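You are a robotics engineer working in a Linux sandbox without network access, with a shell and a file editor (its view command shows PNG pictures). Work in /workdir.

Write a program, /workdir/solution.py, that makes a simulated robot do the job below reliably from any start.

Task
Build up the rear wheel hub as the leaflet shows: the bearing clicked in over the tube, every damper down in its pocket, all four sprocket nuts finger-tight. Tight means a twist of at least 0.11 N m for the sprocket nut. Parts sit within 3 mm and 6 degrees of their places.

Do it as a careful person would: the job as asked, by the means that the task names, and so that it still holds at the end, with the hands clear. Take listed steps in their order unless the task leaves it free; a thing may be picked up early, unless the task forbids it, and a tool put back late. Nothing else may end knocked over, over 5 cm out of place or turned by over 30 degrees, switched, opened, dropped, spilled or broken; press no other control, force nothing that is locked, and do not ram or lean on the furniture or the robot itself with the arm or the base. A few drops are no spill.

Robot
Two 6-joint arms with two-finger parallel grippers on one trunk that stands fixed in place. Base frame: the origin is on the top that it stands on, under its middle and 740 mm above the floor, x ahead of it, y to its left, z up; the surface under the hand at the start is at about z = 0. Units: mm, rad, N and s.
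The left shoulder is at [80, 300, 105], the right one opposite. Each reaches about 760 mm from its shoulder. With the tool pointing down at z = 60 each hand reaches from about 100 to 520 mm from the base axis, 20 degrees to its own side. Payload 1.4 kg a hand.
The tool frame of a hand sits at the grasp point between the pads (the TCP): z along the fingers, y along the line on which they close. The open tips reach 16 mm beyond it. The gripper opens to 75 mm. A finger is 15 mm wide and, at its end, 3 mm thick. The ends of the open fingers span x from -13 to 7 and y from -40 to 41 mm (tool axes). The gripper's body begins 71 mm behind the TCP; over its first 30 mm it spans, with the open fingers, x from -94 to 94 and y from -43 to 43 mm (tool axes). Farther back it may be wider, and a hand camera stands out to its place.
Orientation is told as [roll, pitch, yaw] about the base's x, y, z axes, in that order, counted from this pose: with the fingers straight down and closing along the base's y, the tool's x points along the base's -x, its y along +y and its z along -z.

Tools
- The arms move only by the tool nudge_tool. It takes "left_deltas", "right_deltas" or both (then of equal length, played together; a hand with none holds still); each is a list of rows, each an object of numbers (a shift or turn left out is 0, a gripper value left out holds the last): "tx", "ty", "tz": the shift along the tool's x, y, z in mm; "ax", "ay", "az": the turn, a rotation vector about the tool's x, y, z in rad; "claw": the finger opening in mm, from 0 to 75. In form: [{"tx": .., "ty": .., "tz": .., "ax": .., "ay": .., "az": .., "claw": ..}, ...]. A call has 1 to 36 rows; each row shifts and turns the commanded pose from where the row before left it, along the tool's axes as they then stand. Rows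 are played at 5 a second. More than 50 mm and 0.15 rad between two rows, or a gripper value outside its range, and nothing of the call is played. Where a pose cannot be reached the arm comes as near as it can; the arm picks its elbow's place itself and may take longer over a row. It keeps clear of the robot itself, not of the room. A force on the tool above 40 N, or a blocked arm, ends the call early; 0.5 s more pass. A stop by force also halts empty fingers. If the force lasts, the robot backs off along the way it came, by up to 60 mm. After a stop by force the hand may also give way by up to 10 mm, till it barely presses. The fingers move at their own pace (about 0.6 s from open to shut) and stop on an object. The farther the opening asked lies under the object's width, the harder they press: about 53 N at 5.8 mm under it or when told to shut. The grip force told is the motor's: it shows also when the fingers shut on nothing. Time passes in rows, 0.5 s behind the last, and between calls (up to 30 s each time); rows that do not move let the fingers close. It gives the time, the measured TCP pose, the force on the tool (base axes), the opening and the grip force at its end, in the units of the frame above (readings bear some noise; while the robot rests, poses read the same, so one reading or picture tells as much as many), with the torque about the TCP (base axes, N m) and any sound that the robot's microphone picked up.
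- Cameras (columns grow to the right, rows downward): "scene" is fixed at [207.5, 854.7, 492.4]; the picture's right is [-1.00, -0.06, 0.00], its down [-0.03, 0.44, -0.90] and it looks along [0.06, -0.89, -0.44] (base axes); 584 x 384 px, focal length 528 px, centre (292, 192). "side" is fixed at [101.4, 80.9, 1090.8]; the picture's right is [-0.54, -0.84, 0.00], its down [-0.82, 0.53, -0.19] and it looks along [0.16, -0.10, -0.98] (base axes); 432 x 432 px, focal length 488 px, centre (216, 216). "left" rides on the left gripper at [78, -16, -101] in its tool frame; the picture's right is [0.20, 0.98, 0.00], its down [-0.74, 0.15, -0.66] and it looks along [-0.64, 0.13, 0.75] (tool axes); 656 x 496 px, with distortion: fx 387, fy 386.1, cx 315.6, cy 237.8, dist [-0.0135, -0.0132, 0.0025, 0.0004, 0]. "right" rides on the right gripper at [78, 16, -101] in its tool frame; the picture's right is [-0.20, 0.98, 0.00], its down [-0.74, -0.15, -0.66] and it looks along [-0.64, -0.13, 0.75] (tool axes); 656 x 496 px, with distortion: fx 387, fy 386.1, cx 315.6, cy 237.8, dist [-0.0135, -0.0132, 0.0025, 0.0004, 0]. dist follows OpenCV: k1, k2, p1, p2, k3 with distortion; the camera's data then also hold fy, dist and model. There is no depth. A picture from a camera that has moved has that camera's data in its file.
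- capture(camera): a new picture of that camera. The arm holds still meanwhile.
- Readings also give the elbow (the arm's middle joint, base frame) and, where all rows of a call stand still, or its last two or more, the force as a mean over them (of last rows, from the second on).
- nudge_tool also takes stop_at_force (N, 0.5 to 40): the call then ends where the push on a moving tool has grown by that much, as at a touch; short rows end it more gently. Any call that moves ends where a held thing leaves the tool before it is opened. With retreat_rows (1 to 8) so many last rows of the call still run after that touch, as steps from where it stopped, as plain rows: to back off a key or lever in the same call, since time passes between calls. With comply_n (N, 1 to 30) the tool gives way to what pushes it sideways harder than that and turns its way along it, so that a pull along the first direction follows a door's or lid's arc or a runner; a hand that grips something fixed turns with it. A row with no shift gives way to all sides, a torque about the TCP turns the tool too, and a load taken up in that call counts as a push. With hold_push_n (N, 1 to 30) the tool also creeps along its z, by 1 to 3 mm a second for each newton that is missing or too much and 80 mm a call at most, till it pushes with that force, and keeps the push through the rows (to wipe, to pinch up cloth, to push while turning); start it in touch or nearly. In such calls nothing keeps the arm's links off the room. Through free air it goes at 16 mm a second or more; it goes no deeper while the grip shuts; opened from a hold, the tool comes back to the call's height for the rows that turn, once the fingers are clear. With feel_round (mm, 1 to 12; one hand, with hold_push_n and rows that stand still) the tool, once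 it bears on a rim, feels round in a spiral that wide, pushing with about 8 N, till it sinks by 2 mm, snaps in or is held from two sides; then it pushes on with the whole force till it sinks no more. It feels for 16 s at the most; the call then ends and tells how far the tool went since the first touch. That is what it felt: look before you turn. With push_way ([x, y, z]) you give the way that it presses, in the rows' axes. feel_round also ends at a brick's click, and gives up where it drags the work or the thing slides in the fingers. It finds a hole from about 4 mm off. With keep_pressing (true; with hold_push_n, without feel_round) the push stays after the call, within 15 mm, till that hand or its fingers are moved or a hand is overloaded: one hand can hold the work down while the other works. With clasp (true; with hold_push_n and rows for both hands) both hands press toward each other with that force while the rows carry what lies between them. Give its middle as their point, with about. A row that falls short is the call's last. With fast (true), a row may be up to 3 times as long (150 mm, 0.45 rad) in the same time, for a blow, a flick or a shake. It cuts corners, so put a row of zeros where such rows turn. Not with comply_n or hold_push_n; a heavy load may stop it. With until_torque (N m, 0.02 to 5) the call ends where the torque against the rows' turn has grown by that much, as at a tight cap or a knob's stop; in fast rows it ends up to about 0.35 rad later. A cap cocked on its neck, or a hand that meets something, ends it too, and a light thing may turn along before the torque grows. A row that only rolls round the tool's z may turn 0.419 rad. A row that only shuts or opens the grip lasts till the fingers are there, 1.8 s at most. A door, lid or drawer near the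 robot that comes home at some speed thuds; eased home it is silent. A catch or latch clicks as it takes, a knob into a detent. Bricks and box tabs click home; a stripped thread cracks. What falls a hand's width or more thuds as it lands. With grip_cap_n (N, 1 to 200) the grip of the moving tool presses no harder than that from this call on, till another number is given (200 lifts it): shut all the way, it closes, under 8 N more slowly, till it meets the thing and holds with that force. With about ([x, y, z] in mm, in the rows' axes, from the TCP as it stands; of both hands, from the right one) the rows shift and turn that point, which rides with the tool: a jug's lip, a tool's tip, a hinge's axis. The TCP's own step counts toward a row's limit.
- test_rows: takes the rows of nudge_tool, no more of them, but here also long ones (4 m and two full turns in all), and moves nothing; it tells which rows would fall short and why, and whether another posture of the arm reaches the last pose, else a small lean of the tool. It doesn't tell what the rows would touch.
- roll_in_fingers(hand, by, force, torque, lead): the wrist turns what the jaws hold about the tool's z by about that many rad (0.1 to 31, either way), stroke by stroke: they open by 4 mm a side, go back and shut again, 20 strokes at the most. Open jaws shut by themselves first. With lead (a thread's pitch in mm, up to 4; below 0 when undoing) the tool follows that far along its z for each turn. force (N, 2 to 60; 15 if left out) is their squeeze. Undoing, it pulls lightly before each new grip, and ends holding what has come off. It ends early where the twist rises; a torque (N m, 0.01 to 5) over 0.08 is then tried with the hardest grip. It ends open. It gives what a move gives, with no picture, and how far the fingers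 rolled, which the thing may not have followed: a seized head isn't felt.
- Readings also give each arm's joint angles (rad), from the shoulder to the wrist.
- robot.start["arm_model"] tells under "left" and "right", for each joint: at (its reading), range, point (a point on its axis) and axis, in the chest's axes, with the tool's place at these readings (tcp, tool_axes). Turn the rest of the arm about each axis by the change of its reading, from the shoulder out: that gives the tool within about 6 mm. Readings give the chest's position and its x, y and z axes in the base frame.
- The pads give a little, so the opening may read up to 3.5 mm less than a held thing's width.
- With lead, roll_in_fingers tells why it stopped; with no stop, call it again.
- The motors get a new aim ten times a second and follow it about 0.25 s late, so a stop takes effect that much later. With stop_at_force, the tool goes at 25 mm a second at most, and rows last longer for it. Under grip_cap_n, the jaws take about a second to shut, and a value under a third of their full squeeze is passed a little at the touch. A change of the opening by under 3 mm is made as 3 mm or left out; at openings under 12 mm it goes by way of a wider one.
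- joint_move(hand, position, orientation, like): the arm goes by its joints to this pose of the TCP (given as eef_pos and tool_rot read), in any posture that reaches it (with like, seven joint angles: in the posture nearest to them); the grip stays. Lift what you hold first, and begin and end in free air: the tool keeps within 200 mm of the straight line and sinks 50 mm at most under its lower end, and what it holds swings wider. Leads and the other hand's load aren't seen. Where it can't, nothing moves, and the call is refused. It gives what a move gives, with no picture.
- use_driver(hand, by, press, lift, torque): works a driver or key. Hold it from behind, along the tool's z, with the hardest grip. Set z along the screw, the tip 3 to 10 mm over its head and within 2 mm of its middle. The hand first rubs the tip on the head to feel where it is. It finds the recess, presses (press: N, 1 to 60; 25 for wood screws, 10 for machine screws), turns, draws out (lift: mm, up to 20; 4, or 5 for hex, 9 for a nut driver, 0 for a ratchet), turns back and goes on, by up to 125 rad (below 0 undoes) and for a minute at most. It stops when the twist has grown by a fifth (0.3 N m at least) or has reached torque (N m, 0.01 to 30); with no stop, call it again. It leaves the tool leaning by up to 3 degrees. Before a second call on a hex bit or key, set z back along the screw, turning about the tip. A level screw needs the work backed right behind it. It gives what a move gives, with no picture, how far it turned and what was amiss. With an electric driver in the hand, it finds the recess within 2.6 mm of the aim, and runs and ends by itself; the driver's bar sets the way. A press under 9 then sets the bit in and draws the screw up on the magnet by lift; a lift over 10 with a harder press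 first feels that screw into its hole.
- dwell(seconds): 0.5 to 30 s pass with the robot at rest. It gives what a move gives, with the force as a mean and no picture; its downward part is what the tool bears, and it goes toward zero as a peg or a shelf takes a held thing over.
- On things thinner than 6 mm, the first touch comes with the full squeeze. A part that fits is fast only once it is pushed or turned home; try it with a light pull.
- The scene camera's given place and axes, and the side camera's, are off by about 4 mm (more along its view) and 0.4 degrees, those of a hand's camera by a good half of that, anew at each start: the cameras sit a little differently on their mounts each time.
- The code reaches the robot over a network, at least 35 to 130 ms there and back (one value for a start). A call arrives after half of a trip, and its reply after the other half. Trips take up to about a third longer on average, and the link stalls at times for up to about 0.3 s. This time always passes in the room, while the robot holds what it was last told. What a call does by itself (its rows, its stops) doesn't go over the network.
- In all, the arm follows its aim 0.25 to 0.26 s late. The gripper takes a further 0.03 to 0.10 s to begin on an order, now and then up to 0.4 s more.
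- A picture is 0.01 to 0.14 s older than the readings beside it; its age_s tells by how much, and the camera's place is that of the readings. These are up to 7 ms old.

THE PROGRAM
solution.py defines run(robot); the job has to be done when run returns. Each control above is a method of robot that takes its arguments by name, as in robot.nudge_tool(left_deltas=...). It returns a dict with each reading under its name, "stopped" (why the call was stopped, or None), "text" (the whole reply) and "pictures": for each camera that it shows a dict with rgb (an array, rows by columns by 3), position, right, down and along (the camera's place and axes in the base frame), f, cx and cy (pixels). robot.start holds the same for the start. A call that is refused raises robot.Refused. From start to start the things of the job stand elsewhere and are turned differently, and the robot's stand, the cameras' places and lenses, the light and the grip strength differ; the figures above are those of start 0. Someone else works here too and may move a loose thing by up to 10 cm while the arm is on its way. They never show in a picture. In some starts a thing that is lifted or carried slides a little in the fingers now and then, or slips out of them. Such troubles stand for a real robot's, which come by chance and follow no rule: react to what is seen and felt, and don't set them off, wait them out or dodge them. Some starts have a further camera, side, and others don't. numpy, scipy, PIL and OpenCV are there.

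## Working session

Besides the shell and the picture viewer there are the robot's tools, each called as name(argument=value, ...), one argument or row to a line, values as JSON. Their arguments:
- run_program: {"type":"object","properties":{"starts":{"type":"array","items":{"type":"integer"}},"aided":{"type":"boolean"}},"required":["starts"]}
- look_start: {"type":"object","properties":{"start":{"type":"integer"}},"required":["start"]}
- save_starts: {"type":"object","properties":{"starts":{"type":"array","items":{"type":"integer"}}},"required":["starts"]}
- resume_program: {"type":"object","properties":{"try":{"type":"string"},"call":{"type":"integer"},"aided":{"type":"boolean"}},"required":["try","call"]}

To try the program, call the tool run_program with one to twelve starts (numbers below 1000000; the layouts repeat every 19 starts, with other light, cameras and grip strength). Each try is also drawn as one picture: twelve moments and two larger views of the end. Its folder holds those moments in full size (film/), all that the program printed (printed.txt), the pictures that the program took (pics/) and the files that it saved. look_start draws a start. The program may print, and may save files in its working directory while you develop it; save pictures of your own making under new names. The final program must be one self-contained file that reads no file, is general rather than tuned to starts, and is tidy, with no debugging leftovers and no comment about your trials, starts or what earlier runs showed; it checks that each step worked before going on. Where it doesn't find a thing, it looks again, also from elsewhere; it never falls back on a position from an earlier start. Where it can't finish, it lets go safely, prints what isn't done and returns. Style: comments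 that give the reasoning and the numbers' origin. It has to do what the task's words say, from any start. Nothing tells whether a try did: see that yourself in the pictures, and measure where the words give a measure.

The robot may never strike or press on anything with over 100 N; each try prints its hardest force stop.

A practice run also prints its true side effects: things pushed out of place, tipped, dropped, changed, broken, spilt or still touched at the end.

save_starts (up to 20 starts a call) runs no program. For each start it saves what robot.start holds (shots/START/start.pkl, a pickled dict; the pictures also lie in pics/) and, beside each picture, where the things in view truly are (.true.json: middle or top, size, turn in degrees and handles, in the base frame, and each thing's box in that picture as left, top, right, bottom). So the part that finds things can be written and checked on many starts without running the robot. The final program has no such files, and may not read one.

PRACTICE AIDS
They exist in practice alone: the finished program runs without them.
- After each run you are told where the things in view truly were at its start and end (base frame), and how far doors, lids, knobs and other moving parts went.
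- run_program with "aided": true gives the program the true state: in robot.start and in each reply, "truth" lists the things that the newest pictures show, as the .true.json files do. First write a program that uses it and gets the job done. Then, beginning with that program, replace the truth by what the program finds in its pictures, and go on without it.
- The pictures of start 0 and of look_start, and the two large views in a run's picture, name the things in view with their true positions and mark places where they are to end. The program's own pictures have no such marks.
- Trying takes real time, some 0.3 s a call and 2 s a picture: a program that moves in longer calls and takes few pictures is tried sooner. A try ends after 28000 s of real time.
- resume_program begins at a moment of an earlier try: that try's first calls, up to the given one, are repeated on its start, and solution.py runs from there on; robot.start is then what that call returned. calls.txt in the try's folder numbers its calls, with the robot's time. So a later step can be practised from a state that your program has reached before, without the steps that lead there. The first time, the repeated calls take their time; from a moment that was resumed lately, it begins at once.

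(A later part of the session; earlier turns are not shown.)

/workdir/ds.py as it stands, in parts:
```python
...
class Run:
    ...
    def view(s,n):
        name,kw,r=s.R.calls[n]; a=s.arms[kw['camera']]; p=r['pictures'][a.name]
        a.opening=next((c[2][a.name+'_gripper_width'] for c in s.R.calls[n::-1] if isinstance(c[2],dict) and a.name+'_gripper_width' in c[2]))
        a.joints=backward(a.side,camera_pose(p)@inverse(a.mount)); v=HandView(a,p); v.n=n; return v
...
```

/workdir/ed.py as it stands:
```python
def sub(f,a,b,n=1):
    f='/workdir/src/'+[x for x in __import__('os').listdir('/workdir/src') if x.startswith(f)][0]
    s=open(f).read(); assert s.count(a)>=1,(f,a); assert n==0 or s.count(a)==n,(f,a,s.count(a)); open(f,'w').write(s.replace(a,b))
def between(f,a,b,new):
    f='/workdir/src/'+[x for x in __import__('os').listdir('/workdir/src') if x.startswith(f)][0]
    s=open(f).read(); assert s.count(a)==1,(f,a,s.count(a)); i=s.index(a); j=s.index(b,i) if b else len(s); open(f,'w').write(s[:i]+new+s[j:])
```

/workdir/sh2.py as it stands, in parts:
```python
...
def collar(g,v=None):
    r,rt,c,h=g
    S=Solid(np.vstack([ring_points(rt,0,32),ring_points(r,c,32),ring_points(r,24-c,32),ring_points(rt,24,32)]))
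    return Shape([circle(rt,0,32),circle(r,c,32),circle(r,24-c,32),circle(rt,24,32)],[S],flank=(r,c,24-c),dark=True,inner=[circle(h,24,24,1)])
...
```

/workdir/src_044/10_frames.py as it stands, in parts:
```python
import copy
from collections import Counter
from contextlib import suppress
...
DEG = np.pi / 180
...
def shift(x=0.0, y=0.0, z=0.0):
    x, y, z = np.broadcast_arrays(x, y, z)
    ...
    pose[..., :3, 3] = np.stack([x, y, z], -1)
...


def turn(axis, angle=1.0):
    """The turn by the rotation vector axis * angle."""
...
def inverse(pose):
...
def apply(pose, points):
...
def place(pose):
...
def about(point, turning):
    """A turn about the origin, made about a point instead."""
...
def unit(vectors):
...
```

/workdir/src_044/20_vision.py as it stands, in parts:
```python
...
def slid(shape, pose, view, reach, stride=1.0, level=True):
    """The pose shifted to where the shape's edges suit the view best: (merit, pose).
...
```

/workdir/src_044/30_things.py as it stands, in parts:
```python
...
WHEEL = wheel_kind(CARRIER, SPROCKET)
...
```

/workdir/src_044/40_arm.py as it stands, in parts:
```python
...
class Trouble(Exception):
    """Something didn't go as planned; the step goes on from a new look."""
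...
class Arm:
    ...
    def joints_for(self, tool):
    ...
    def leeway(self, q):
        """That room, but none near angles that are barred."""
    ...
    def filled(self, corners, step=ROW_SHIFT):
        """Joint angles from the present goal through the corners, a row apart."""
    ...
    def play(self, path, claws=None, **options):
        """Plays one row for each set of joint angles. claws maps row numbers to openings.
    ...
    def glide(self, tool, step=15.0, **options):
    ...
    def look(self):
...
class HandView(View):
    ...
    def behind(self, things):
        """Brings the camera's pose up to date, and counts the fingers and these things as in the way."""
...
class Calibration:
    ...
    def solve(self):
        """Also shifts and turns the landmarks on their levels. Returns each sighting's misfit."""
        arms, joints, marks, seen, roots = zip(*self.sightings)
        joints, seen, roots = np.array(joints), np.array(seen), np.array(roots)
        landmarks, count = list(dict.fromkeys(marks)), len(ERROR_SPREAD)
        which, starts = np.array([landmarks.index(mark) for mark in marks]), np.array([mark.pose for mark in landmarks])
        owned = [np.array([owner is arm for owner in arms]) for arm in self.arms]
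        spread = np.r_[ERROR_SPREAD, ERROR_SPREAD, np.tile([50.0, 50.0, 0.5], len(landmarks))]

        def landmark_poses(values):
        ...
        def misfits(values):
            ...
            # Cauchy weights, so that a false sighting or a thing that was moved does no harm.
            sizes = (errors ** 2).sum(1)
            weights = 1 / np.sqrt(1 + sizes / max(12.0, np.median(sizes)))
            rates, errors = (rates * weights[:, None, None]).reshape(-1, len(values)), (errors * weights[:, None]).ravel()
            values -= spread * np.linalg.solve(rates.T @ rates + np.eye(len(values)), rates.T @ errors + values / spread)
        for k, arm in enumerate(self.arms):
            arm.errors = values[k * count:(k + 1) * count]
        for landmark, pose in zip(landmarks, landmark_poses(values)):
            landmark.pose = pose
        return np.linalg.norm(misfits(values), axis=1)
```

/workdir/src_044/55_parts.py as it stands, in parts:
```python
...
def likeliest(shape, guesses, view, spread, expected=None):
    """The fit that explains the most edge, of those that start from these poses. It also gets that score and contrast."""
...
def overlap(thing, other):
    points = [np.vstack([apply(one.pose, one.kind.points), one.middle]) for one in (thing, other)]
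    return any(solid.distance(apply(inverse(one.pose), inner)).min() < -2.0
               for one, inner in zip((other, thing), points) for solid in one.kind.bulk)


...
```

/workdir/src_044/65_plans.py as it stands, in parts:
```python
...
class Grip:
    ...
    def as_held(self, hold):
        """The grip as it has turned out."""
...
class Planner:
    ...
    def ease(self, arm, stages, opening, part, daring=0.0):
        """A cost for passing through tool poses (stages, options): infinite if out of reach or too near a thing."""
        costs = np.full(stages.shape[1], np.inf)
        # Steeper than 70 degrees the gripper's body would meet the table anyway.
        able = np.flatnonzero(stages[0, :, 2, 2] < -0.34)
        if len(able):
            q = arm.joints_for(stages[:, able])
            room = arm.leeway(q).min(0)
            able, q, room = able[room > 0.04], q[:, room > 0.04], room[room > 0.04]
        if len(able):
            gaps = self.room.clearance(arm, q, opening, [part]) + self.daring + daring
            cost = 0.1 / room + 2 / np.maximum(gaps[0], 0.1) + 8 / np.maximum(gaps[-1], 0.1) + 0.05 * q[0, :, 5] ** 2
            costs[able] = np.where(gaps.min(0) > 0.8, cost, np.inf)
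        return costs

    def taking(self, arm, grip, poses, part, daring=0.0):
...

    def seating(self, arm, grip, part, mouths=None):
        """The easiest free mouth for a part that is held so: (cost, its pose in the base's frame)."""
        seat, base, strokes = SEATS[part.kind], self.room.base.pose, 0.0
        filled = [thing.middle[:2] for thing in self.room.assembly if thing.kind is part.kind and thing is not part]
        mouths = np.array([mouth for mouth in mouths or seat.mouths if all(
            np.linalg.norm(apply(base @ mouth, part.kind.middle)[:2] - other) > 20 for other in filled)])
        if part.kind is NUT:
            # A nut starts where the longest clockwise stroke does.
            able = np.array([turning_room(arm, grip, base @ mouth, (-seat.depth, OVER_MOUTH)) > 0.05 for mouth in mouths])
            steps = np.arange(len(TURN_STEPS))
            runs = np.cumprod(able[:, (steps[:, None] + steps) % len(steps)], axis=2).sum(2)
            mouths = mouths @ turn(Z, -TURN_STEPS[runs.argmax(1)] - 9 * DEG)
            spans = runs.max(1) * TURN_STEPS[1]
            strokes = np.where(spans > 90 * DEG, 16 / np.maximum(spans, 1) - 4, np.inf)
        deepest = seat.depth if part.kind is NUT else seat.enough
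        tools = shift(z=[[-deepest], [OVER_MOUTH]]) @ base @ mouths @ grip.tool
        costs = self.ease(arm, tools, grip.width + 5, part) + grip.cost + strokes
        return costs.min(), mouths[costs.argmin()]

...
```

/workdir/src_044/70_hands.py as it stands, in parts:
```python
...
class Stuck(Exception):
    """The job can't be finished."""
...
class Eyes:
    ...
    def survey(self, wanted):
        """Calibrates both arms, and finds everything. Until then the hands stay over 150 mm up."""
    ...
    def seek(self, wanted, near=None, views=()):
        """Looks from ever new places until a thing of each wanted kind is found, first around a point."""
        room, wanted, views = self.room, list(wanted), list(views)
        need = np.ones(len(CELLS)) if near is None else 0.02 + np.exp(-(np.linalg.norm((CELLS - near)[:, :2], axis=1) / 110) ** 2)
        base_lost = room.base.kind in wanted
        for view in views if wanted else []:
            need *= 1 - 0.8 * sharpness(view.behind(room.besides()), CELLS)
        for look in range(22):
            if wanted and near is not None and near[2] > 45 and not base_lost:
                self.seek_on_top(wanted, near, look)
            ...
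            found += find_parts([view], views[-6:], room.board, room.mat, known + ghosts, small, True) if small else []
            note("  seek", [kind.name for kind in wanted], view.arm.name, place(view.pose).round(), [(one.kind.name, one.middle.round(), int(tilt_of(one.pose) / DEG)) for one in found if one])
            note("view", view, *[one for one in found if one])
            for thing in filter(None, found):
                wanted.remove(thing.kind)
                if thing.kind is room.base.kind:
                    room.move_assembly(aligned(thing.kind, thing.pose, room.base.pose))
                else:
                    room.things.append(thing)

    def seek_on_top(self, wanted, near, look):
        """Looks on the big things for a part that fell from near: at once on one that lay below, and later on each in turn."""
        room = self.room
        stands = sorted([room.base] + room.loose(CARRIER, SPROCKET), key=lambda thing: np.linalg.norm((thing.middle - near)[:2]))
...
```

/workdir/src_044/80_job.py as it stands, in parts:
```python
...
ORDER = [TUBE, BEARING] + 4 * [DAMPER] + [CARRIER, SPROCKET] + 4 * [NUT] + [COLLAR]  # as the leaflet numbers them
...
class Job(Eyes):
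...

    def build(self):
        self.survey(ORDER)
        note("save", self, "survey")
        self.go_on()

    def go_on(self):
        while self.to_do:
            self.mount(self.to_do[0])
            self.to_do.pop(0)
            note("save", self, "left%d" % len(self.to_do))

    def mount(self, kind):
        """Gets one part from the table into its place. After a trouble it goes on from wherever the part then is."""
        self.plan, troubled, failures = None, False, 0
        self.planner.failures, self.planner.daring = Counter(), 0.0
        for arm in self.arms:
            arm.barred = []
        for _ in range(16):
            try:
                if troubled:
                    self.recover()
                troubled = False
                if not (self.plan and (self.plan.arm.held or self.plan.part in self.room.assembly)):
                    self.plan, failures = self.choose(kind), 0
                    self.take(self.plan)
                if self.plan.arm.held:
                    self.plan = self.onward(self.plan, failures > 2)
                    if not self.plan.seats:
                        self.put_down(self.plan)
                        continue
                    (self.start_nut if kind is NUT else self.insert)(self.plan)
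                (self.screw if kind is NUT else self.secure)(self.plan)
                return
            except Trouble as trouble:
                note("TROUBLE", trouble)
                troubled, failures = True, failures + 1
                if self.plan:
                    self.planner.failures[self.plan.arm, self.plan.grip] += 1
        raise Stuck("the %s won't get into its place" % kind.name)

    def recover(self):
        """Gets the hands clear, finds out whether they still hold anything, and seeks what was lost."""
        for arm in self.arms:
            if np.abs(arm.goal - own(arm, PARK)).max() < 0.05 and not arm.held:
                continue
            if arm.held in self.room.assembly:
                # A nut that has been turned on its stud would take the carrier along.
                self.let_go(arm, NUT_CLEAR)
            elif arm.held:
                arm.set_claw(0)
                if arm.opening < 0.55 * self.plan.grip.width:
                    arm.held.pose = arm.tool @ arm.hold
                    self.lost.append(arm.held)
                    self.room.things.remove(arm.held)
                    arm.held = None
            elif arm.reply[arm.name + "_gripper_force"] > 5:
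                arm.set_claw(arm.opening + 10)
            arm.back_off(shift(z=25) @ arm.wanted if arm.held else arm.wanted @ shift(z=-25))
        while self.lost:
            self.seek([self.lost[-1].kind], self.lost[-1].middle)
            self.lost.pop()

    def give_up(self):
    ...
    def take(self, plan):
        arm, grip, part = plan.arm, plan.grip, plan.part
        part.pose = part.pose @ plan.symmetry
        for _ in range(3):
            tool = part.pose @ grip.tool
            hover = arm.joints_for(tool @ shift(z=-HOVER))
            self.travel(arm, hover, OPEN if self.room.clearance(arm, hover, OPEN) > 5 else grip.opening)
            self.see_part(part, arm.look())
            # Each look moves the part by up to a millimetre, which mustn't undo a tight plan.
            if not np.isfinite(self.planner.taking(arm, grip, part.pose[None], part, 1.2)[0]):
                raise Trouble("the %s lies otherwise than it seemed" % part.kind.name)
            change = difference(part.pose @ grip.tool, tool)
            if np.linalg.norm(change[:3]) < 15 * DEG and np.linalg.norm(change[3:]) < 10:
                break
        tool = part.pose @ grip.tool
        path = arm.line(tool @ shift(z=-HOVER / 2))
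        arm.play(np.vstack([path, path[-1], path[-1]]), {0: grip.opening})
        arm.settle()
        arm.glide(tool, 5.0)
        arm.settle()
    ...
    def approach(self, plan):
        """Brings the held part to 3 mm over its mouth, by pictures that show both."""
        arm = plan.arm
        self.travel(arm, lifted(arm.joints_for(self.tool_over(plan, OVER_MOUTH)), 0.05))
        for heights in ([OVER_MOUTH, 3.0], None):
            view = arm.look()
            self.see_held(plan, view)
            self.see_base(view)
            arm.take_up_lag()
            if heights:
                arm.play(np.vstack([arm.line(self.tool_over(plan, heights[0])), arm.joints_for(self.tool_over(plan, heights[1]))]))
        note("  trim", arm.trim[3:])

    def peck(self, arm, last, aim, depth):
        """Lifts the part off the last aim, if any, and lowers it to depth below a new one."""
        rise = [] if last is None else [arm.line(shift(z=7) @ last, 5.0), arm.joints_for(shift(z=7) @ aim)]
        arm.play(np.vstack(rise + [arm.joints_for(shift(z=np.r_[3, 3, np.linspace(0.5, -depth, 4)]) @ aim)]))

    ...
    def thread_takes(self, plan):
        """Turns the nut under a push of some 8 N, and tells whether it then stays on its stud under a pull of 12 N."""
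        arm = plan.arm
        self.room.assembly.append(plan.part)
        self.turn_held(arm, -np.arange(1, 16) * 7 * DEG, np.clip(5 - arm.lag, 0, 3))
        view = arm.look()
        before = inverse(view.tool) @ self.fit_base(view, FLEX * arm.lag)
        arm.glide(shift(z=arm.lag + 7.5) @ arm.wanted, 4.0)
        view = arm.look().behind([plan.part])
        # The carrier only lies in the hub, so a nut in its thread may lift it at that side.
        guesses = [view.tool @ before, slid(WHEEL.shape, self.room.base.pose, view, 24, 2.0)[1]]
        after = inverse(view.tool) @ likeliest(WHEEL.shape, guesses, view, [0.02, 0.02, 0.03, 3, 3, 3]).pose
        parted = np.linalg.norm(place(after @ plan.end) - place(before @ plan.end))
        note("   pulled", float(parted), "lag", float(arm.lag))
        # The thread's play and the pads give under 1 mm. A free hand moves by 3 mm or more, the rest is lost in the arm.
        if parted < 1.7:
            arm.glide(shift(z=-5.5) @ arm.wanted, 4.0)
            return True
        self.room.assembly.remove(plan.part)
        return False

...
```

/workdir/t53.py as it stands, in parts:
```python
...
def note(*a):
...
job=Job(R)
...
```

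```bash
cd /workdir && cat > e3.py <<'EOF'
from ed import *
between('80','''        view = arm.look().behind([plan.part])
        # The carrier only lies''','''            arm.glide(shift(z=-5.5)''','''        view = arm.look()
        plan.part.pose, carried_along = view.tool @ arm.hold, view.tool @ before
        mouth = place(carried_along @ plan.end)
        # The carrier only lies in the hub, so a nut in its thread may lift it at that side.
        tips = turn(unit(np.cross(mouth - place(carried_along), Z)), np.array([0, 1.5, 3, 4.5]) * DEG)
        left_behind = slid(WHEEL.shape, self.room.base.pose, view.behind([plan.part]), 24, 2.0)[1]
        after = likeliest(WHEEL.shape, [*about(mouth, tips) @ carried_along, left_behind], view, [0.02, 0.02, 0.03, 3, 3, 3]).pose
        parted = np.linalg.norm(np.cross(place(after @ plan.end) - mouth, unit(mouth - place(view.pose))))
        note("   pulled", float(parted), "lag", float(arm.lag))
        # Across the line of sight, the thread's play and the pads give under 1 mm, and a free hand moves by 4 mm or more.
        if parted < 2.2:
''')
sub('80','''            self.seek([self.lost[-1].kind], self.lost[-1].middle)
            self.lost.pop()
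''','''            thing = self.lost[-1]
            if self.seek([thing.kind], thing.middle) and thing is self.room.base:
                raise Stuck("the %s is nowhere to be seen" % thing.kind.name)
            self.lost.pop()
''')
sub('70','''        """Looks from ever new places until a thing of each wanted kind is found, first around a point."""''',
'''        """Looks from ever new places for a thing of each wanted kind, first around a point. Returns the kinds not found."""''')
sub('70','''                else:
                    room.things.append(thing)

''','''                else:
                    room.things.append(thing)
        return wanted

''')
sub('55','''    points = [np.vstack([apply(one.pose, one.kind.points), one.middle]) for one in (thing, other)]
''','''    points = [apply(one.pose, np.vstack([one.kind.points] + [solid.middle for solid in one.kind.bulk])) for one in (thing, other)]
''')
sub('80','''        arm.play(np.vstack(rise + [arm.joints_for(shift(z=np.r_[3, 3, np.linspace(0.5, -depth, 4)]) @ aim)]))''',
'''        arm.play(arm.filled(np.vstack(rise + [arm.joints_for(shift(z=np.r_[3, 3, np.linspace(0.5, -depth, 4)]) @ aim)])))''')
between('80','''            # Each look moves the part by up to a millimetre''','''            change = difference''','''            grip = self.planner.adapted(plan)
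            if not grip:
                raise Trouble("the %s lies otherwise than it seemed" % part.kind.name)
''')
sub('65','''    def seating(self, arm''','''    def adapted(self, plan):
        """The grip for a part as a near look shows it, or None. That moves it a little, which mustn't undo a tight plan."""
        for lean in (0, -3, 3, -6, 6, -10, 10):
            grip = plan.grip.as_held(about(plan.grip.pad, turn(Y, lean * DEG)) @ inverse(plan.grip.tool))
            if np.isfinite(self.taking(plan.arm, grip, plan.part.pose[None], plan.part, 1.2)[0]):
                return grip
        return None

    def seating(self, arm''')
sub('65','''            room = arm.leeway(q).min(0)
''','''            room = arm.leeway(q).min(0) + 0.012 * daring
''')
EOF
python3 e3.py && python3 lint.py | grep -v "^unused [a-z]* in"; grep -n "overlap(" src/*.py; cat src/60_room.py; cat t53.py
```

```text
unused globals ['NUT_ON_SIDE', '_io', '_load', '_os', '_sys']
unused methods ['persistent_id']
unread attrs []
unknown []
src/55_parts.py:176:def overlap(thing, other):
src/55_parts.py:187:                if not any(overlap(one, thing) for thing in known if thing.kind not in (BOARD, MAT))]
src/55_parts.py:236:        if part.kind in missing and not any(overlap(part, other) for other in found):
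# ---------------------------------------------------------------- keeping clear of things

FAR = 45.0  # gaps beyond this aren't told apart
TRAVEL_GAP = 18.0  # the arm cuts corners and sags by about a centimetre
TRAVEL_FLOOR = 42.0  # with that gap, above the tallest loose part, wherever someone may have put it
FOOT = block([-40, -108, -105], [41, 108, -33])  # about the arm's base


def gap_to_self(side, q, points):
    """How far the hand's points stay off the arm's foot and its upper arm. The sizes are where test_rows balks, and 5 mm."""
    least = np.where(points[:, 0] > 35, 42, 52)  # the camera's points, and the others
    points, joints = apply(forward(side, q), points), arm_points(side, q)
    beside, upper = points - joints[..., :1, :], joints[..., 1:2, :] - joints[..., :1, :]
    along = np.clip((beside * upper).sum(-1, keepdims=True) / UPPER_ARM ** 2, 0, 1)
    return np.minimum(np.linalg.norm(beside - along * upper, axis=-1) - least, FOOT.distance(points - arm_base(side))).min(-1)


class Room:
    """All that is known to stand on the table."""

    def __init__(self):
        self.things = [Thing(STAND, np.eye(4))]
        self.board = self.mat = None
        self.assembly = []  # the hub and what is on it, from below
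        self.base = None  # the topmost big thing of the assembly, which takes the next part
        self.chance = np.random.default_rng(0)

    def furnish(self, landmarks):
        """Takes in the big things, and what goes with them."""
        self.board, self.base = landmarks[BOARD], landmarks[HUB]
        square = turn(Z, yaw_of(self.board.pose))
        self.mat = Thing(MAT, shift(*place(self.base.pose)[:2]) @ square)
        bars = Thing(BARS, shift(*place(landmarks[SPROCKET].pose)[:2], BOARD_TOP) @ square)
        self.things += [*landmarks.values(), self.mat, bars, Thing(SURROUNDINGS, self.board.pose)]
        self.assembly.append(self.base)

    def besides(self, *these):
        return [thing for thing in self.things if thing not in these]

    def loose(self, *kinds):
        return [thing for thing in self.besides(*self.assembly) if thing.kind in kinds]

    def move_assembly(self, pose):
        change = rigid(pose @ inverse(self.base.pose))
        for thing in self.assembly:
            thing.pose = change @ thing.pose

    def gaps(self, points, without=(), floor=0.0):
        flat = points.reshape(-1, 3)
        gaps = np.minimum(flat[:, 2] - floor, 2 * FAR)
        for thing in self.besides(*without):
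            corners = apply(thing.pose, thing.kind.points)
            near = np.flatnonzero(((flat > corners.min(0) - 2 * FAR) & (flat < corners.max(0) + 2 * FAR)).all(1))
            local = apply(inverse(thing.pose), flat[near])
            for solid in thing.kind.bulk:
                close = np.linalg.norm(local - solid.middle, axis=1) - solid.radius < gaps[near]
                gaps[near[close]] = np.minimum(gaps[near[close]], solid.distance(local[close]))
        return gaps.reshape(points.shape[:-1])

    def clearance(self, arm, q, opening, without=(), load=None, floor=0.0):
        """The least gap of the hand, the forearm and a load's points, for each set of joint angles."""
        points = hand_points(arm.side, opening)
        # The robot stops short of itself by the angles that it reads, but it is the true ones that would touch.
        inner = np.minimum(gap_to_self(arm.side, q, points), gap_to_self(arm.side, q + arm.slack(q, arm.errors), points))
        # The form is known less well far from the tips: 4 mm less at 100 mm.
        radii = 0.04 * (TIP - points[:, 2])
        points, radii = np.vstack([points, [-WRIST_TO_TCP[0], 0, -120]]), np.r_[radii, 36]
        if load is not None:
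            points, radii = np.vstack([points, load]), np.r_[radii, np.zeros(len(load))]
        _, elbow, pitch, wrist = np.moveaxis(arm.links(q)[..., None, :], -3, 0)
        gaps = self.gaps(np.concatenate([apply(arm.tool_at(q), points), elbow, (elbow + pitch) / 2, pitch, wrist], -2), without, floor)
        return np.minimum(np.minimum(gaps - np.r_[radii, 55, 45, 50, 55], FAR).min(-1), inner)

    def routes(self, arm, goal, opening):
        """Ways by the joints from the arm's present goal to another, the clear and short ones first."""
        load = apply(arm.hold, arm.held.kind.points) if arm.held else None
        start, tight = arm.goal, []
        ways = [[goal]] + [[lifted(start, up), lifted(goal, down), goal] for up, down in SWINGS]
        ways += [[lifted(start, 0.3), np.r_[start[0], HIGH, start[4:]], np.r_[goal[0], HIGH, goal[4:]], lifted(goal, 0.3), goal]]
        # Where those won't do, the joints take turns in a chance order, or make a detour.
        mixes = start + (goal - start) * self.chance.random((40, 2, 6)).round() + self.chance.normal(0, 0.12, (40, 1, 6))
        ways += [[lifted(start, 0.1), *lifted(np.clip(mix, LOWER + 0.1, UPPER - 0.1), 0.3), lifted(goal, 0.1), goal] for mix in mixes]
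        for corners in ways:
            path = np.vstack([start, arm.filled(corners, 14.0)])
            gaps = self.clearance(arm, path, opening, [arm.held], load)
            heights = self.clearance(arm, path, opening, self.things, load, TRAVEL_FLOOR)
            along = np.r_[0, np.cumsum(np.linalg.norm(np.diff(place(forward(arm.side, path)), axis=0), axis=1))]
            # Both ends may be tight, but the way has to open out from them.
            lack = max((np.minimum(np.minimum(has[0] + slope * along, has[-1] + slope * (along[-1] - along)) - 2, TRAVEL_GAP) - has).max()
                       for has, slope in ((gaps, 0.15), (heights, 0.3)))
            if lack <= 0:
                yield corners
            elif gaps.min() > min(gaps[0], gaps[-1], 8) - 2:
                tight.append((lack, len(tight), corners))
        yield from (corners for _, _, corners in sorted(tight))


SWINGS = sorted(((up, down) for up in (0, 0.12, 0.25, 0.45) for down in (0, 0.12, 0.25, 0.45) if up + down), key=sum)
HIGH = [-0.45, 1.8, 1.35]  # shoulder, elbow and wrist with the tips some 220 mm up
# survey + first mount, replayed leniently from the start
from t31 import *
name=sys.argv[1]; R=Lenient(name)
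def note(*a):
    if str(a[0]) in('view','save') or str(a[0]).startswith('   at'): return
    print(R.n,*[round(x,2) if isinstance(x,float) else x for x in a],flush=True)
lib.note=note; np.set_printoptions(legacy='1.25',precision=1)
job=Job(R)
try: job.build()
except EndOfReplay as e: print('END',e)
```

```bash
cd /workdir && cat src/50_landmarks.py build.py dev/record.py; cat lint.py | head -50
```

```text
# ---------------------------------------------------------------- the big things, and calibration by them

CELL = 2.0
MAP_X, MAP_Y = np.arange(0, 700, CELL), np.arange(-640, 640, CELL)
FEET = {HUB: MAT_TOP, CARRIER: BOARD_TOP, SPROCKET: 26.0}  # the sprocket waits on pegs


def map_points(z):
    x, y = np.meshgrid(MAP_X, MAP_Y, indexing="ij")
    return np.stack([x, y, np.full_like(x, z)], -1)


def from_above(view, z):
    """The picture laid out on a level: (colours, which cells it shows)."""
    points = map_points(z)
    shown = view.shows(points[::4, ::4], 3.0).astype(np.uint8)
    shown = cv2.erode(cv2.resize(shown, points.shape[1::-1], interpolation=cv2.INTER_NEAREST), np.ones((5, 5)))
    return view.sample(view.tone, view.pixels(points)), shown > 0


def peaks_of(image, apart, above):
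    """The local maxima's (row, column), the highest first."""
    found = np.argwhere((image >= cv2.dilate(image, np.ones((apart, apart)))) & (image > above))
    return found[np.argsort(-image[tuple(found.T)])]


def levelled(pose, z):
    return shift(pose[0, 3], pose[1, 3], z) @ turn(Z, yaw_of(pose))


def find_fingers(arm, pictures):
    """Where the open fingers truly stand, in the camera's frame. It may sit 10 mm off along its view."""
    shape, views, fits = finger_shape(), [View(picture, arm.mount) for picture in pictures], []
    for view in views:
        for depth in (0, -6, 6, -12, 12):
            start = slid(shape, shift(*depth * arm.mount[:3, 2]), view, 24, 1.5, level=False)[1]
            fits.append(Fit(shape, start, views, [0.004] * 3 + [4] * 3, (5, 3, 2, 2), np.eye(4)))
        best = max(fits, key=lambda fit: fit.share)
        # A true fit finds some 80 % of the outline, one that has the wrong edge of a finger about half.
        if best.share > 0.72:
            break
    note("fingers", best.share)
    return inverse(arm.mount) @ best.pose


def round_centres(view, z):
    """Pixels that many edges point at from 59 or 23 mm away, as the rims and bosses of the big things do."""
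    colours, shown = from_above(view, z)
    slopes = np.stack([cv2.Sobel(colours.sum(2), -1, *order) / 24 for order in ((0, 1), (1, 0))], -1)
    strength = np.linalg.norm(slopes, axis=2) * shown
    cells = np.argwhere(strength > 0.015)
    ways, weights = unit(slopes[tuple(cells.T)]), np.minimum(strength[tuple(cells.T)], 0.04)
    votes = np.zeros(shown.shape, np.float32)
    for radius, worth in ((59, 1.0), (-59, 1.0), (23, 2.0), (-23, 2.0)):
        at = np.clip(np.rint(cells + ways * radius / CELL).astype(int), 0, np.array(shown.shape) - 1)
        np.add.at(votes, tuple(at.T), worth * weights)
    votes = cv2.GaussianBlur(votes, (0, 0), 1.5) - cv2.GaussianBlur(votes, (0, 0), 6)
    points = [map_points(z)[tuple(cell)] for cell in peaks_of(votes, 25, 0.06)]
    return [view.pixels(point) for point in points if 120 < point[0] < 520][:3]


def fit_big(kind, view, pixel, levels, lift):
    """The best fit of a big thing whose top's middle shows at this pixel, and whose foot is within lift of a level."""
    guesses = []
    for level in levels:
        middle = view.on_level(pixel, level + 0.9 * kind.height)[0]
        stand = slid(kind.shape, shift(middle[0], middle[1], level), view, 14, 2)[1]
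        guesses.append(max((slid(kind.shape, stand @ turn(Z, yaw), view, 4, 2) for yaw in np.arange(0, 90, 7.5) * DEG),
                           key=lambda guess: guess[0]))
    fits = [Fit(kind.shape, pose, [view], [0.06, 0.06, 0.1, 20, 20, lift], (6, 5, 4, 3, 2, 2)) for _, pose in guesses]
    return max(fits, key=lambda fit: fit.count)


def convincing(fit):
    return fit.share > 0.55 and fit.count > 0.32 * len(fit.shape.edges)


def landmarks_in(view):
    """The big things in a view whose camera may still be some 20 mm from where it is thought to be."""
    for pixel in round_centres(view, 55):
        for kind, foot in FEET.items():
            fit = fit_big(kind, view, pixel, (foot - 16, foot, foot + 16), 20)
            if convincing(fit):
                yield kind, fit
                break


def big_thing_in(view, kind, levels):
    """A big thing that was moved or has fallen, and rests on one of these levels; or None."""
    fits = [fit_big(kind, view, pixel, [level], 5) for level in levels for pixel in round_centres(view, level + 0.8 * kind.height)]
    best = max(filter(convincing, fits), key=lambda fit: fit.count, default=None)
    return best and Thing(kind, best.pose, tilt_of(best.pose) < 2.5 * DEG)


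def best_rectangle(votes, depth, width):
    """Where a rectangle that lies about square to the base covers the most votes: (their mean, its pose)."""
    tried = []
    for yaw in np.arange(-12, 12.1, 0.5):
        turning = cv2.getRotationMatrix2D((len(MAP_Y) / 2, len(MAP_X) / 2), -yaw, 1)
        turned = cv2.warpAffine(votes.astype(np.float32), turning, votes.shape[::-1])
        _, best, _, cell = cv2.minMaxLoc(cv2.blur(turned, (int(width / CELL), int(depth / CELL)), borderType=cv2.BORDER_CONSTANT))
        column, row = cv2.invertAffineTransform(turning) @ [*cell, 1]
        tried.append((best, MAP_X[0] + row * CELL, MAP_Y[0] + column * CELL, yaw))
    best, x, y, yaw = max(tried)
    return best, shift(x, y) @ turn(Z, yaw * DEG)


def find_board(views):
    """The board has 1.03 times as much red as green, the table 0.9 times."""
    maps = [from_above(view, BOARD_TOP) for view in views]
    wood = sum(shown * np.clip(40 * (colours[..., 0] - 0.96 * colours[..., 1]), -1, 1) for colours, shown in maps)
    share, pose = best_rectangle(np.clip(wood, -1, 1), *2 * BOARD_HALF)
    return Thing(BOARD, pose) if share > 0.25 else None


def beyond_board(board, points):
    """How far points lie outside the board's edges; below zero they are over it."""
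    return (np.abs(apply(inverse(board.pose), points)[..., :2]) - BOARD_HALF).max(-1)


def find_leaflet(views, board):
    """Paper holds more blue than wood and table do. The leaflet's foot is where a strip of it begins.

    If it doesn't show, all that lies 30 mm and more behind the board is kept clear of in its stead.
    """
    local, paper = apply(inverse(board.pose), map_points(0)), np.zeros((len(MAP_X), len(MAP_Y)))
    for view in views:
        colours, shown = from_above(view, 0)
        wood = colours[shown & (beyond_board(board, map_points(0)) < -10), 2]
        if len(wood) > 300:
            paper += shown * np.clip(8 * (colours[..., 2] / np.median(wood) - 1.1), -1, 1)
    paper = np.clip(paper, -1, 1)
    share, pose = best_rectangle((paper - np.roll(paper, 7, 0)) / 2 * (local[..., 0] > BOARD_HALF[0]), 7 * CELL, 2 * LEAFLET_HALF)
    poses = [pose @ shift(-7 * CELL)] if share > 0.3 else board.pose @ shift(BOARD_HALF[0] + 30, [-LEAFLET_HALF, LEAFLET_HALF])
    return [Thing(LEAFLET, pose) for pose in poses]


def sight(calibration, views, landmarks, reach, blur=1.0):
    """Adds the sightings of landmarks that are known to within reach pixels."""
    for view in views:
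        for landmark in landmarks:
            view.behind([other for other in landmarks if other is not landmark and other.kind is not BOARD])
            shape, pose = landmark.kind.shape, landmark.pose
            if reach > 4 and landmark.kind is not BOARD:
                pose = slid(shape, pose, view, reach, 1.5)[1]
            rounds = (reach, 0.6 * reach, 3, 2, 2) if landmark.kind is BOARD else (4, 3, 2, 2)
            fit = Fit(shape, pose, [view], [0.02] * 3 + [10] * 3, rounds)
            if fit.share > 0.5 and fit.count > (12 if landmark.kind is BOARD else 30):
                calibration.add(view, landmark, fit, blur)


def calibrate(calibration, views):
    """Finds the board and the big things, and the arms' errors along with them. Returns them by kind."""
    sightings = [(kind, fit, view) for view in views for kind, fit in landmarks_in(view.behind([]))]
    landmarks = {}
    for kind, fit, view in sorted(sightings, key=lambda sighting: -sighting[1].count):
        landmark = landmarks.setdefault(kind, Thing(kind, levelled(fit.pose, FEET[kind])))
        fit.pose = aligned(kind, fit.pose, landmark.pose)
        calibration.add(view, landmark, fit, 3.0)
    note("first sightings", [(kind.name, view.arm.name[0], round(fit.share, 2)) for kind, fit, view in sightings])
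    if not landmarks:
        return landmarks
    calibration.solve()
    board = find_board([view.behind([]) for view in views])
    if board:
        landmarks[BOARD] = board
    for reach, blur in ((20, 3.0), (8, 1.5), (3, 1.0)):
        calibration.sightings.clear()
        sight(calibration, views, list(landmarks.values()), reach, blur)
        misfits = calibration.solve()
        note("sightings", len(misfits), "misfit", np.median(misfits).round(1), misfits.max().round(1))
    return landmarks


def aligned(kind, pose, known):
    """The pose, turned by the kind's symmetry to lie nearest to a known one."""
    offset = yaw_of(inverse(known) @ pose)
    return pose @ turn(Z, wrap(offset, 2 * np.pi / kind.folds) - offset)
import glob,sys,re
parts=[open(f).read().rstrip('\n') for f in sorted(glob.glob('/workdir/src/[0-9]*.py'))]
s='\n\n\n'.join(parts)+'\n'
if 'final' in sys.argv:
    s=re.sub(r'(?m)^ *note\(.*\)\n','',s)
else:
    for f in sys.argv[1:]: s+='\n\n'+open(f).read()
    s+=open('/workdir/dev/record.py').read()
open('/workdir/solution.py','w').write(s)
compile(s,'solution.py','exec')


# ---- development only: records every call and reply
import pickle as _pickle, sys as _sys, time as _time, traceback as _traceback, io as _io, os as _os
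_run = run
class _Recorder:
    def __init__(s, robot):
        s.robot, s.Refused, s.start = robot, robot.Refused, robot.start
        s.file = open('calls.pkl', 'wb'); s.n = 0; s.t0, s.troubles = _time.time(), 0; s.dump('start', {}, robot.start)
    def dump(s, name, kw, r):
        if isinstance(r, dict) and r.get('pictures'):
            r = dict(r, pictures={k: dict(p, rgb=cv2.imencode('.png', p['rgb'])[1]) for k, p in r['pictures'].items() if k in ('left', 'right')})
        _pickle.dump((name, kw, r), s.file); s.file.flush()
    def __getattr__(s, name):
        def call(**kw):
            if _time.time() - s.t0 > 6000 or s.n > 1400 or s.troubles > 14: raise RuntimeError('watchdog')
            s.n += 1
            try: r = getattr(s.robot, name)(**kw)
            except s.Refused as e:
                s.dump(name, kw, 'REFUSED ' + str(e)); raise
            s.dump(name, kw, r)
            extra = [l for l in r['text'].split('\n') if l and not l.startswith(('left_', 'right_', 'chest', 'time_s', 'every row', 'left joints', 'right joints', 'stops so far'))]
            if extra and name not in ('capture',): note('    >', name, ' / '.join(extra)[:400])
            return r
        return call
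class _P(_pickle.Pickler):
    def persistent_id(s, o):
        if isinstance(o, Kind): return ('kind', o.name)
        if isinstance(o, Seat): return ('seat', [k.name for k, v in SEATS.items() if v is o][0])
        if type(o).__name__ in ('_Recorder', 'Replay'): return ('robot', 0)
        if isinstance(o, type) and globals().get(o.__name__) is o and o.__module__ == Kind.__module__: return ('class', o.__name__)
        if isinstance(o, HandView):
            return ('view', o.arm.name, o.joints, o.finger_solids, dict(o.picture, rgb=cv2.imencode('.png', o.picture['rgb'])[1].tobytes()), id(o))
def _save(job, name):
    with open(name + '.ck', 'wb') as f: _P(f).dump((_rec.n, job.__dict__))
    note('checkpoint', name)
def _load(path, robot, cls):
    views = {}
    class U(_pickle.Unpickler):
        def persistent_load(s, p):
            if p[0] == 'kind': return globals()[p[1].upper()]
            if p[0] == 'robot': return robot
            if p[0] == 'seat': return SEATS[globals()[p[1].upper()]]
            if p[0] == 'class': return globals()[p[1]]
            if p[5] not in views:
                v = HandView.__new__(HandView); pic = dict(p[4], rgb=cv2.imdecode(np.frombuffer(p[4]['rgb'], np.uint8), 1))
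                View.__init__(v, pic, None); v.arm, v.joints, v.finger_solids, v.picture = p[1], p[2], p[3], pic; views[p[5]] = v
            return views[p[5]]
    n, d = U(open(path, 'rb')).load(); job = cls.__new__(cls); job.__dict__.update(d)
    if robot is not None: robot.n = n
    for a in job.arms: a.__dict__.setdefault('bias', np.zeros(3))
    job.planner.__dict__.setdefault('daring', 0.0)
    for v in views.values():
        v.arm = [a for a in job.arms if a.name == v.arm][0]; v.arm.__dict__.setdefault('casts', [colour_cast(v.picture)] * 3); v.behind([])
    return job
_shots = {}
def _view(view, *things):
    sc = 2; key = _rec.n
    im = _shots.get(key)
    if im is None: _shots.clear(); im = _shots[key] = cv2.resize(view.rgb[:, :, ::-1], None, fx=sc, fy=sc, interpolation=cv2.INTER_CUBIC)
    for thing in things:
        E = carried(thing.pose, view.edges_of(thing.kind.shape, thing.pose))
        for u in (view.pixels(E[:, :3]) + .5) * sc - .5 if len(E) else []:
            cv2.circle(im, (int(u[0] * 16), int(u[1] * 16)), 14, (0, 0, 255) if thing.kind in RESTS else (0, 255, 0), -1, cv2.LINE_AA, 4)
    cv2.imwrite('o%04d.jpg' % key, im[:780][::-1, ::-1], [cv2.IMWRITE_JPEG_QUALITY, 80])
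def run(robot):
    global note, _rec
    _rec = rec = _Recorder(robot); log = open('log.txt', 'w'); t0 = _time.time()
    np.set_printoptions(suppress=True, linewidth=250, precision=2, legacy='1.25')
    def note(*a):
        if str(a[0]) == 'view': return _view(*a[1:])
        if str(a[0]) == 'TROUBLE': rec.troubles += 1
        if str(a[0]) == 'save': rec.troubles = 0; return _save(*a[1:])
        print('[%d %ds]' % (rec.n, _time.time() - t0), *[round(x, 2) if isinstance(x, float) else x for x in a], file=log, flush=True)
    try: _run(rec)
    except Exception:
        note(_traceback.format_exc()); print(_traceback.format_exc()[-120:])
    note('end')
import ast,builtins,symtable,sys,re
src=open('/workdir/solution.py').read(); top=symtable.symtable(src,'s','exec')
G={s.get_name() for s in top.get_symbols() if s.is_assigned() or s.is_imported() or s.is_namespace()}|set(dir(builtins))|{'note','_rec'}
used=set()
def walk(t):
    for s in t.get_symbols():
        if s.is_referenced() and (s.is_global() or t is top):
            used.add(s.get_name())
            if s.get_name() not in G: print('undefined',s.get_name(),'in',t.get_name())
        if t.get_type()=='function' and s.is_local() and not s.is_referenced() and not s.get_name().startswith(('_','.')) and not any(s.get_name() in [x.get_name() for x in c.get_symbols()] for c in t.get_children()): print('unused',s.get_name(),'in',t.get_name())
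    for c in t.get_children(): walk(c)
walk(top)
print('unused globals',sorted(G-used-set(dir(builtins))))
tree=ast.parse(src); attrs={n.attr for n in ast.walk(tree) if isinstance(n,ast.Attribute) and isinstance(n.ctx,ast.Load)}
print('unused methods',[f.name for c in tree.body if isinstance(c,ast.ClassDef) for f in c.body if isinstance(f,ast.FunctionDef) and f.name not in attrs and not f.name.startswith('__')])
print('unread attrs',sorted({n.attr for n in ast.walk(tree) if isinstance(n,ast.Attribute) and isinstance(n.ctx,ast.Store)}-attrs))
defs={f.name for c in tree.body if isinstance(c,ast.ClassDef) for f in c.body if isinstance(f,ast.FunctionDef)}|{n.attr for n in ast.walk(tree) if isinstance(n,ast.Attribute) and isinstance(n.ctx,ast.Store)}
print('unknown',sorted({n.attr for n in ast.walk(tree) if isinstance(n,ast.Attribute) and isinstance(n.value,ast.Name) and n.value.id in('self','arm','plan','room','seat','grip','part','view','kind')}-defs))
```

```bash
cd /workdir && grep -n "go_on\|job.build" *.py dev/*.py | grep -v "^solution" | head -20; python3 build.py final && python3 lint.py; grep -n "note" solution.py; awk 'length>135' solution.py | wc -l; wc solution.py
```

```text
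collect.py:13:try: job.go_on()
t19.py:6:try: job.go_on()
t53.py:9:try: job.build()
unused self in crossed
unused grown in crossed
unused spacing in outline
unused edges in fourfold
unused phase in fourfold
unused count in seen_from
unused eye in hide_behind
unused self in sample
unused thick in finger_slice
unused opening in finger_solids
unused side in hand_points
unused z in genexpr
unused rings in bearing_kind
unused radius in level
unused marks in filled
unused arms in solve
unused colours in round_centres
unused lift in fit_big
unused view in big_thing_in
unused misfits in calibrate
unused outward in guesses_at
unused spread in likeliest
unused ring in clear_views
unused outward in polished
unused darkness in odd_spots
unused crowded in odd_spots
unused rough in fallen_on
unused these in besides
unused kinds in loose
unused height in damper_grips
unused overlap in damper_grips
unused leans in damper_grips
unused point in fingertips_on
unused opening in fingertips_on
unused filled in seating
unused upright in putting
unused turned in raising
unused grips in raising
unused levels in seek
unused reach in fitted
unused reach in fit_base
unused middle in see_seated
unused guess in nut_depth
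unused trouble in mount
unused self in let_go
unused self in peck
unused self in turn_held
unused self in withdraw
unused globals ['NUT_ON_SIDE', '_rec', 'note', 'run']
unused methods []
unread attrs []
unknown []
9
  2653  18008 141047 solution.py
```

```bash
cd /workdir && cat > e3.py <<'EOF'
from ed import *
sub('10','import copy\n','''"""Builds up a rear wheel hub: tube, bearing, four dampers, carrier, sprocket, four nuts and collar.

The arms are soft and their readings are some degrees off, while the seats leave under a millimetre.
So all rests on the hand cameras, and on edge models of the things that are fitted to their pictures.

1. Both arms look over the table. The board and the big things calibrate them; then the small parts are found.
2. For each part in the leaflet's order, a planner picks the arm, the grip and the seat. A part that lies on
   its side, or that no arm can both take and seat, is first put down elsewhere.
3. A part is looked at before it is taken, in the fingers, and together with its seat. It is lowered, looked at
   and corrected until it enters, and then seen or felt to be home.
4. A nut is started on its stud, tried with a pull, run down in strokes and tightened.

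A step that fails raises Trouble. The hands then get clear, seek what was lost, and go on.
"""
import copy
''')
sub('50','''        misfits = calibration.solve()
        note("sightings", len(misfits), "misfit", np.median(misfits).round(1), misfits.max().round(1))
''','''        calibration.solve()
''')
sub('40','''"""Also shifts and turns the landmarks on their levels. Returns each sighting's misfit."""''','''"""Finds the errors by least squares, and shifts and turns the landmarks on their levels along with them."""''')
sub('40','''            landmark.pose = pose
        return np.linalg.norm(misfits(values), axis=1)''','''            landmark.pose = pose''')
between('80','''    def build(self):''','''        while self.to_do:''','''    def build(self):
''')
sub('80','''        job.build()
''','''        job.survey(ORDER)
        note("save", job, "survey")
        job.build()
''')
sub('80','''                note("TROUBLE", trouble)
''','''                note("TROUBLE", trouble)
                print("%s: %s" % (kind.name, trouble))
''')
sub('65','''        """A cost for passing through tool poses (stages, options): infinite if out of reach or too near a thing."""''',
'''        """A cost for passing through tool poses (stages, options): infinite if out of reach or too near a thing.

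        daring: mm that are added to the gaps; each also adds 0.012 rad to the joints' room.
        """''')
EOF
python3 e3.py; sed -i 's/job.go_on()/job.build()/' collect.py t19.py; sed -i 's/^try: job.build()/try: job.survey(ORDER); job.build()/' t53.py; grep -n "go_on\|build()" t31.py; python3 build.py; python3 lint.py | grep -v "^unused [a-z_]* in"; sed -n 1,40p t31.py; cat lib.py
```

```text
unused globals ['NUT_ON_SIDE', '_io', '_load', '_os', '_sys']
unused methods ['persistent_id']
unread attrs []
unknown []
# lenient replay of a recorded run from a checkpoint, synced by captures
from ds import *
import sys,lib
cv2.setNumThreads(1)
class Lenient(Replay):
    def __getattr__(s,name):
        def call(**kw):
            if name=='test_rows': return {'text':'every row is in reach'}
            while s.n+1<len(s.calls) and s.calls[s.n+1][0]=='test_rows': s.n+=1
            if name=='capture':
                while s.n+1<len(s.calls) and s.calls[s.n+1][0]!='capture': s.n+=1
                if s.n+1>=len(s.calls) or s.calls[s.n+1][1]!=kw: raise EndOfReplay(s.n)
                s.n+=1; return s.calls[s.n][2]
            if s.n+1>=len(s.calls): raise EndOfReplay(s.n)
            if s.calls[s.n+1][0]=='nudge_tool': s.n+=1; return s.calls[s.n][2]
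            return dict(next(c[2] for c in s.calls[s.n::-1] if c[0]=='nudge_tool'),stopped=None,text='')
        return call
def job_at(name,ckname,R):
    job=lib._load(f'/workdir/runs/{name}/{ckname}.ck',R,Job); room=job.room
    if not isinstance(room.mat,Thing):
        room.mat=Thing(MAT,shift(*place(room.mat)[:2])@turn(Z,yaw_of(room.board.pose))); room.things+=[room.mat,Thing(SURROUNDINGS,room.board.pose)]
    return job
if __name__=='__main__':
  name=sys.argv[1]; R=Lenient(name)
  def note(*a):
    if str(a[0])=='view': return
    if str(a[0])=='TROUBLE': print(R.n,*a); raise EndOfReplay(R.n)
    print(R.n,*[round(x,2) if isinstance(x,float) else x for x in a],flush=True)
  lib.note=note; np.set_printoptions(legacy='1.25',precision=1)
  for c in sys.argv[2:]:
    if not os.path.exists(f'/workdir/runs/{name}/{c}.ck'): continue
    job=job_at(name,c,R)
    try: job.mount(job.to_do[0])
    except EndOfReplay as e: print('END',e)
# dev: loads all src parts into this namespace
import glob,pickle,json,time
for _f in sorted(glob.glob('/workdir/src/[1-9]*.py')): exec(compile(open(_f).read(),_f,'exec'))
np.set_printoptions(suppress=True,linewidth=200,precision=2)
from mont import mont
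def tool_of(p,R):
    T=shift(*p); T[:3,:3]=R; return T
def dots(v,edges,sc=2,col=(0,255,0),im=None,gm=1):
    if im is None: im=cv2.resize((255*(v.rgb[:,:,::-1]/255)**gm).astype(np.uint8),None,fx=sc,fy=sc,interpolation=cv2.INTER_CUBIC)
    if len(edges):
      for u in (v.pixels(edges[:,:3])+.5)*sc-.5:
        if abs(u).max()<5000: cv2.circle(im,(int(round(u[0]*16)),int(round(u[1]*16))),12,col,-1,cv2.LINE_AA,4)
    return im
def overlay(v,shape,pose,sc=2,col=(0,255,0),im=None,gm=1): return dots(v,carried(pose,v.edges_of(shape,pose)),sc,col,im,gm)
def around(v,im,p,sc,half):
    u=(v.pixels(np.array(p,float))*sc).astype(int); h=int(half*sc); b=cv2.copyMakeBorder(im,3000,3000,3000,3000,0) if (u<h).any() or u[0]+h>im.shape[1] or u[1]+h>im.shape[0] else None
    if b is not None: u=np.clip(u,-2000,3000)+3000; im=b
    return im[u[1]-h:u[1]+h,u[0]-h:u[0]+h].copy()
def shape_ba(make,g0,items,spread,reaches,gsd):
    """items: list of [views, pose, expected]; refines shared shape parameters g and poses"""
    g=np.array(g0,float); P6=np.diag(np.array(spread,float)**-2.)
    for reach in reaches:
        H=np.diag(np.array(gsd,float)**-2.); b=H@(g-g0); keep=[]; shares=[]
        for it in items:
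            views,pose,exp=it[:3]; A=P6.copy(); bx=P6@difference(pose,exp); B=np.zeros((6,len(g)))
            for v in views:
                full=make(g,v); eye=apply(inverse(pose),place(v.pose)); E=v.edges_of(full,pose)
                if len(E)<3: continue
                d=np.linalg.norm(E[:,None,:3]-full.edges[None,:,:3],axis=2) if len(full.inner)==0 else np.linalg.norm(E[:,None,:3]-np.vstack([full.edges,full.inner])[None,:,:3],axis=2)
                idx=d.argmin(1); ok=d.min(1)<1e-6; E=E[ok]; idx=idx[ok]
                px,n,found=v.match(carried(pose,E),reach); f=Fit.__new__(Fit); f.pose=pose
                e,J=f.linearised(v,E[found,:3],px[found],n[found]); w=1/(1+(e/max(.5,reach/4))**2); shares.append(np.exp(-e**2).sum()/len(E))
                Jg=[]
                for j in range(len(g)):
                    s2=make(g+np.eye(len(g))[j]*.01,v); Jg.append((f.linearised(v,np.vstack([s2.edges,s2.inner])[idx][found,:3],px[found],n[found])[0]-e)/.01)
                Jg=np.array(Jg).T; A+=J.T@(J*w[:,None]); bx+=J.T@(w*e); B+=J.T@(Jg*w[:,None]); H+=Jg.T@(Jg*w[:,None]); b+=Jg.T@(w*e)
            Ai=np.linalg.inv(A); H-=B.T@Ai@B; b-=B.T@Ai@bx; keep.append((Ai,B,bx))
        dg=-np.linalg.solve(H,b); g=g+dg
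        for it,(Ai,B,bx) in zip(items,keep): it[1]=moved(it[1],-Ai@(bx+B@dg))
    print('share',np.mean(shares).round(2),np.min(shares).round(2),g)
    return g
def load_calls(folder):
    out=[]; f=open(f'/workdir/runs/{folder}/calls.pkl','rb')
    while True:
        try: n,kw,r=pickle.load(f)
        except EOFError: return out
        if isinstance(r,dict) and r.get('pictures'):
            for p in r['pictures'].values(): p['rgb']=cv2.imdecode(p['rgb'],1)
        out.append((n,kw,r))
class EndOfReplay(BaseException): pass
class Replay:
    """plays back a recorded run; strict=False ignores differing arguments"""
    class Refused(Exception): pass
    def __init__(s,folder,strict=False):
        s.calls=load_calls(folder); s.start=s.calls[0][2]; s.n=0; s.strict=strict
    def __getattr__(s,name):
        def call(**kw):
            if s.n+1>=len(s.calls) or s.calls[s.n+1][0]!=name: raise EndOfReplay(s.n)
            s.n+=1; r=s.calls[s.n][2]
            if isinstance(r,str): raise s.Refused(r)
            return r
        return call
def survey_views(folder):
    R=Replay(folder); arms={k:Arm(R,k) for k in ('left','right')}; views=[]; truth={}
    for n,kw,r in R.calls:
        for t in (r.get('truth') or []) if isinstance(r,dict) else []: truth[(t['name'],tuple(t['centre']))]=t
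        if n=='capture':
            a=arms[kw['camera']]; R.calls[R.n+1:R.n+1]=[]; p=r['pictures'][a.name]
            a.joints=backward(a.side,camera_pose(p)@inverse(a.mount)); views.append(HandView(a,p))
    return R,list(arms.values()),views,list(truth.values())
def note(*a): print(*a)
NAMES={'black rubber damper':'damper','sprocket nut':'nut','long distance tube':'tube','sprocket carrier':'carrier','gold sprocket':'sprocket','short black axle collar':'collar','orange wheel bearing':'bearing','rear wheel hub':'hub','hub parts board':'board'}
def calibrated(s):
    R,arms,views,truth=survey_views(f'007_start{s}')
    A,P=pickle.load(open(f'/workdir/runs/007_start{s}/cal.pkl','rb'))
    for a,(e,f) in zip(arms,A): a.errors,a.fingers=e,f
    L={k:Thing(k,P[k.name]) for k in (BOARD,HUB,CARRIER,SPROCKET)}
    b=[t for t in truth if 'board' in t['name']][0]['centre']; W=L[BOARD].pose@shift(-b[0],-b[1],0)
    T=[(NAMES[t['name']],apply(W,t['centre']),t) for t in truth if NAMES.get(t['name']) in ('damper','nut','tube','collar','bearing')]
    for v in views: v.behind([L[HUB],L[CARRIER],L[SPROCKET]])
    return arms,views,L,T,W
def bench_for(s):
    """room with the parts found in a recorded survey (cached)"""
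    import os
    arms,views,L,T,W=calibrated(s); board=L[BOARD]; room=Room()
    room.things+=[board,L[HUB],L[CARRIER],L[SPROCKET],find_leaflet(views,board)]
    f=f'/workdir/runs/007_start{s}/parts.pkl'
    if not os.path.exists(f):
        F=find_parts(views,views,board,L[HUB].pose,room.besides(board),[TUBE,BEARING,COLLAR]+[DAMPER,NUT]*4)
        pickle.dump([(p.kind.name,p.pose) for p in F],open(f,'wb'))
    K={k.name:k for k in RESTS}; parts=[Thing(K[n],p) for n,p in pickle.load(open(f,'rb'))]
    room.things+=parts; room.board,room.base,room.assembly=board,L[HUB],[L[HUB]]
    room.things.append(Thing(BARS,shift(*place(L[SPROCKET].pose)[:2],BOARD_TOP)))
    return arms,room,L,parts
_note=note
exec(open('/workdir/dev/record.py').read())
def ck(path,cls=None): return _load('/workdir/runs/'+path+'.ck',None,cls or Job)
def recorded(folder,want=lambda d:True):
    """(record, View) for the views that collect.py stored"""
    C=load_calls(folder); D=pickle.load(open(f'/workdir/runs/{folder}/views.pkl','rb')); K={k.name:k for k in (*RESTS,HUB,CARRIER,SPROCKET,WHEEL,BOARD,BARS,LEAFLET,STAND)}
    for d in D:
        if want(d):
            v=View(C[d['n']][2]['pictures'][d['arm']],d['cam'],[(finger_solids(d['opening']),d['tool'])]); v.tool=d['tool']; d['K']=K[d['kind']]; d['things']=[Thing(K[n],p) for n,p in d['others']]
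            yield d,v
```

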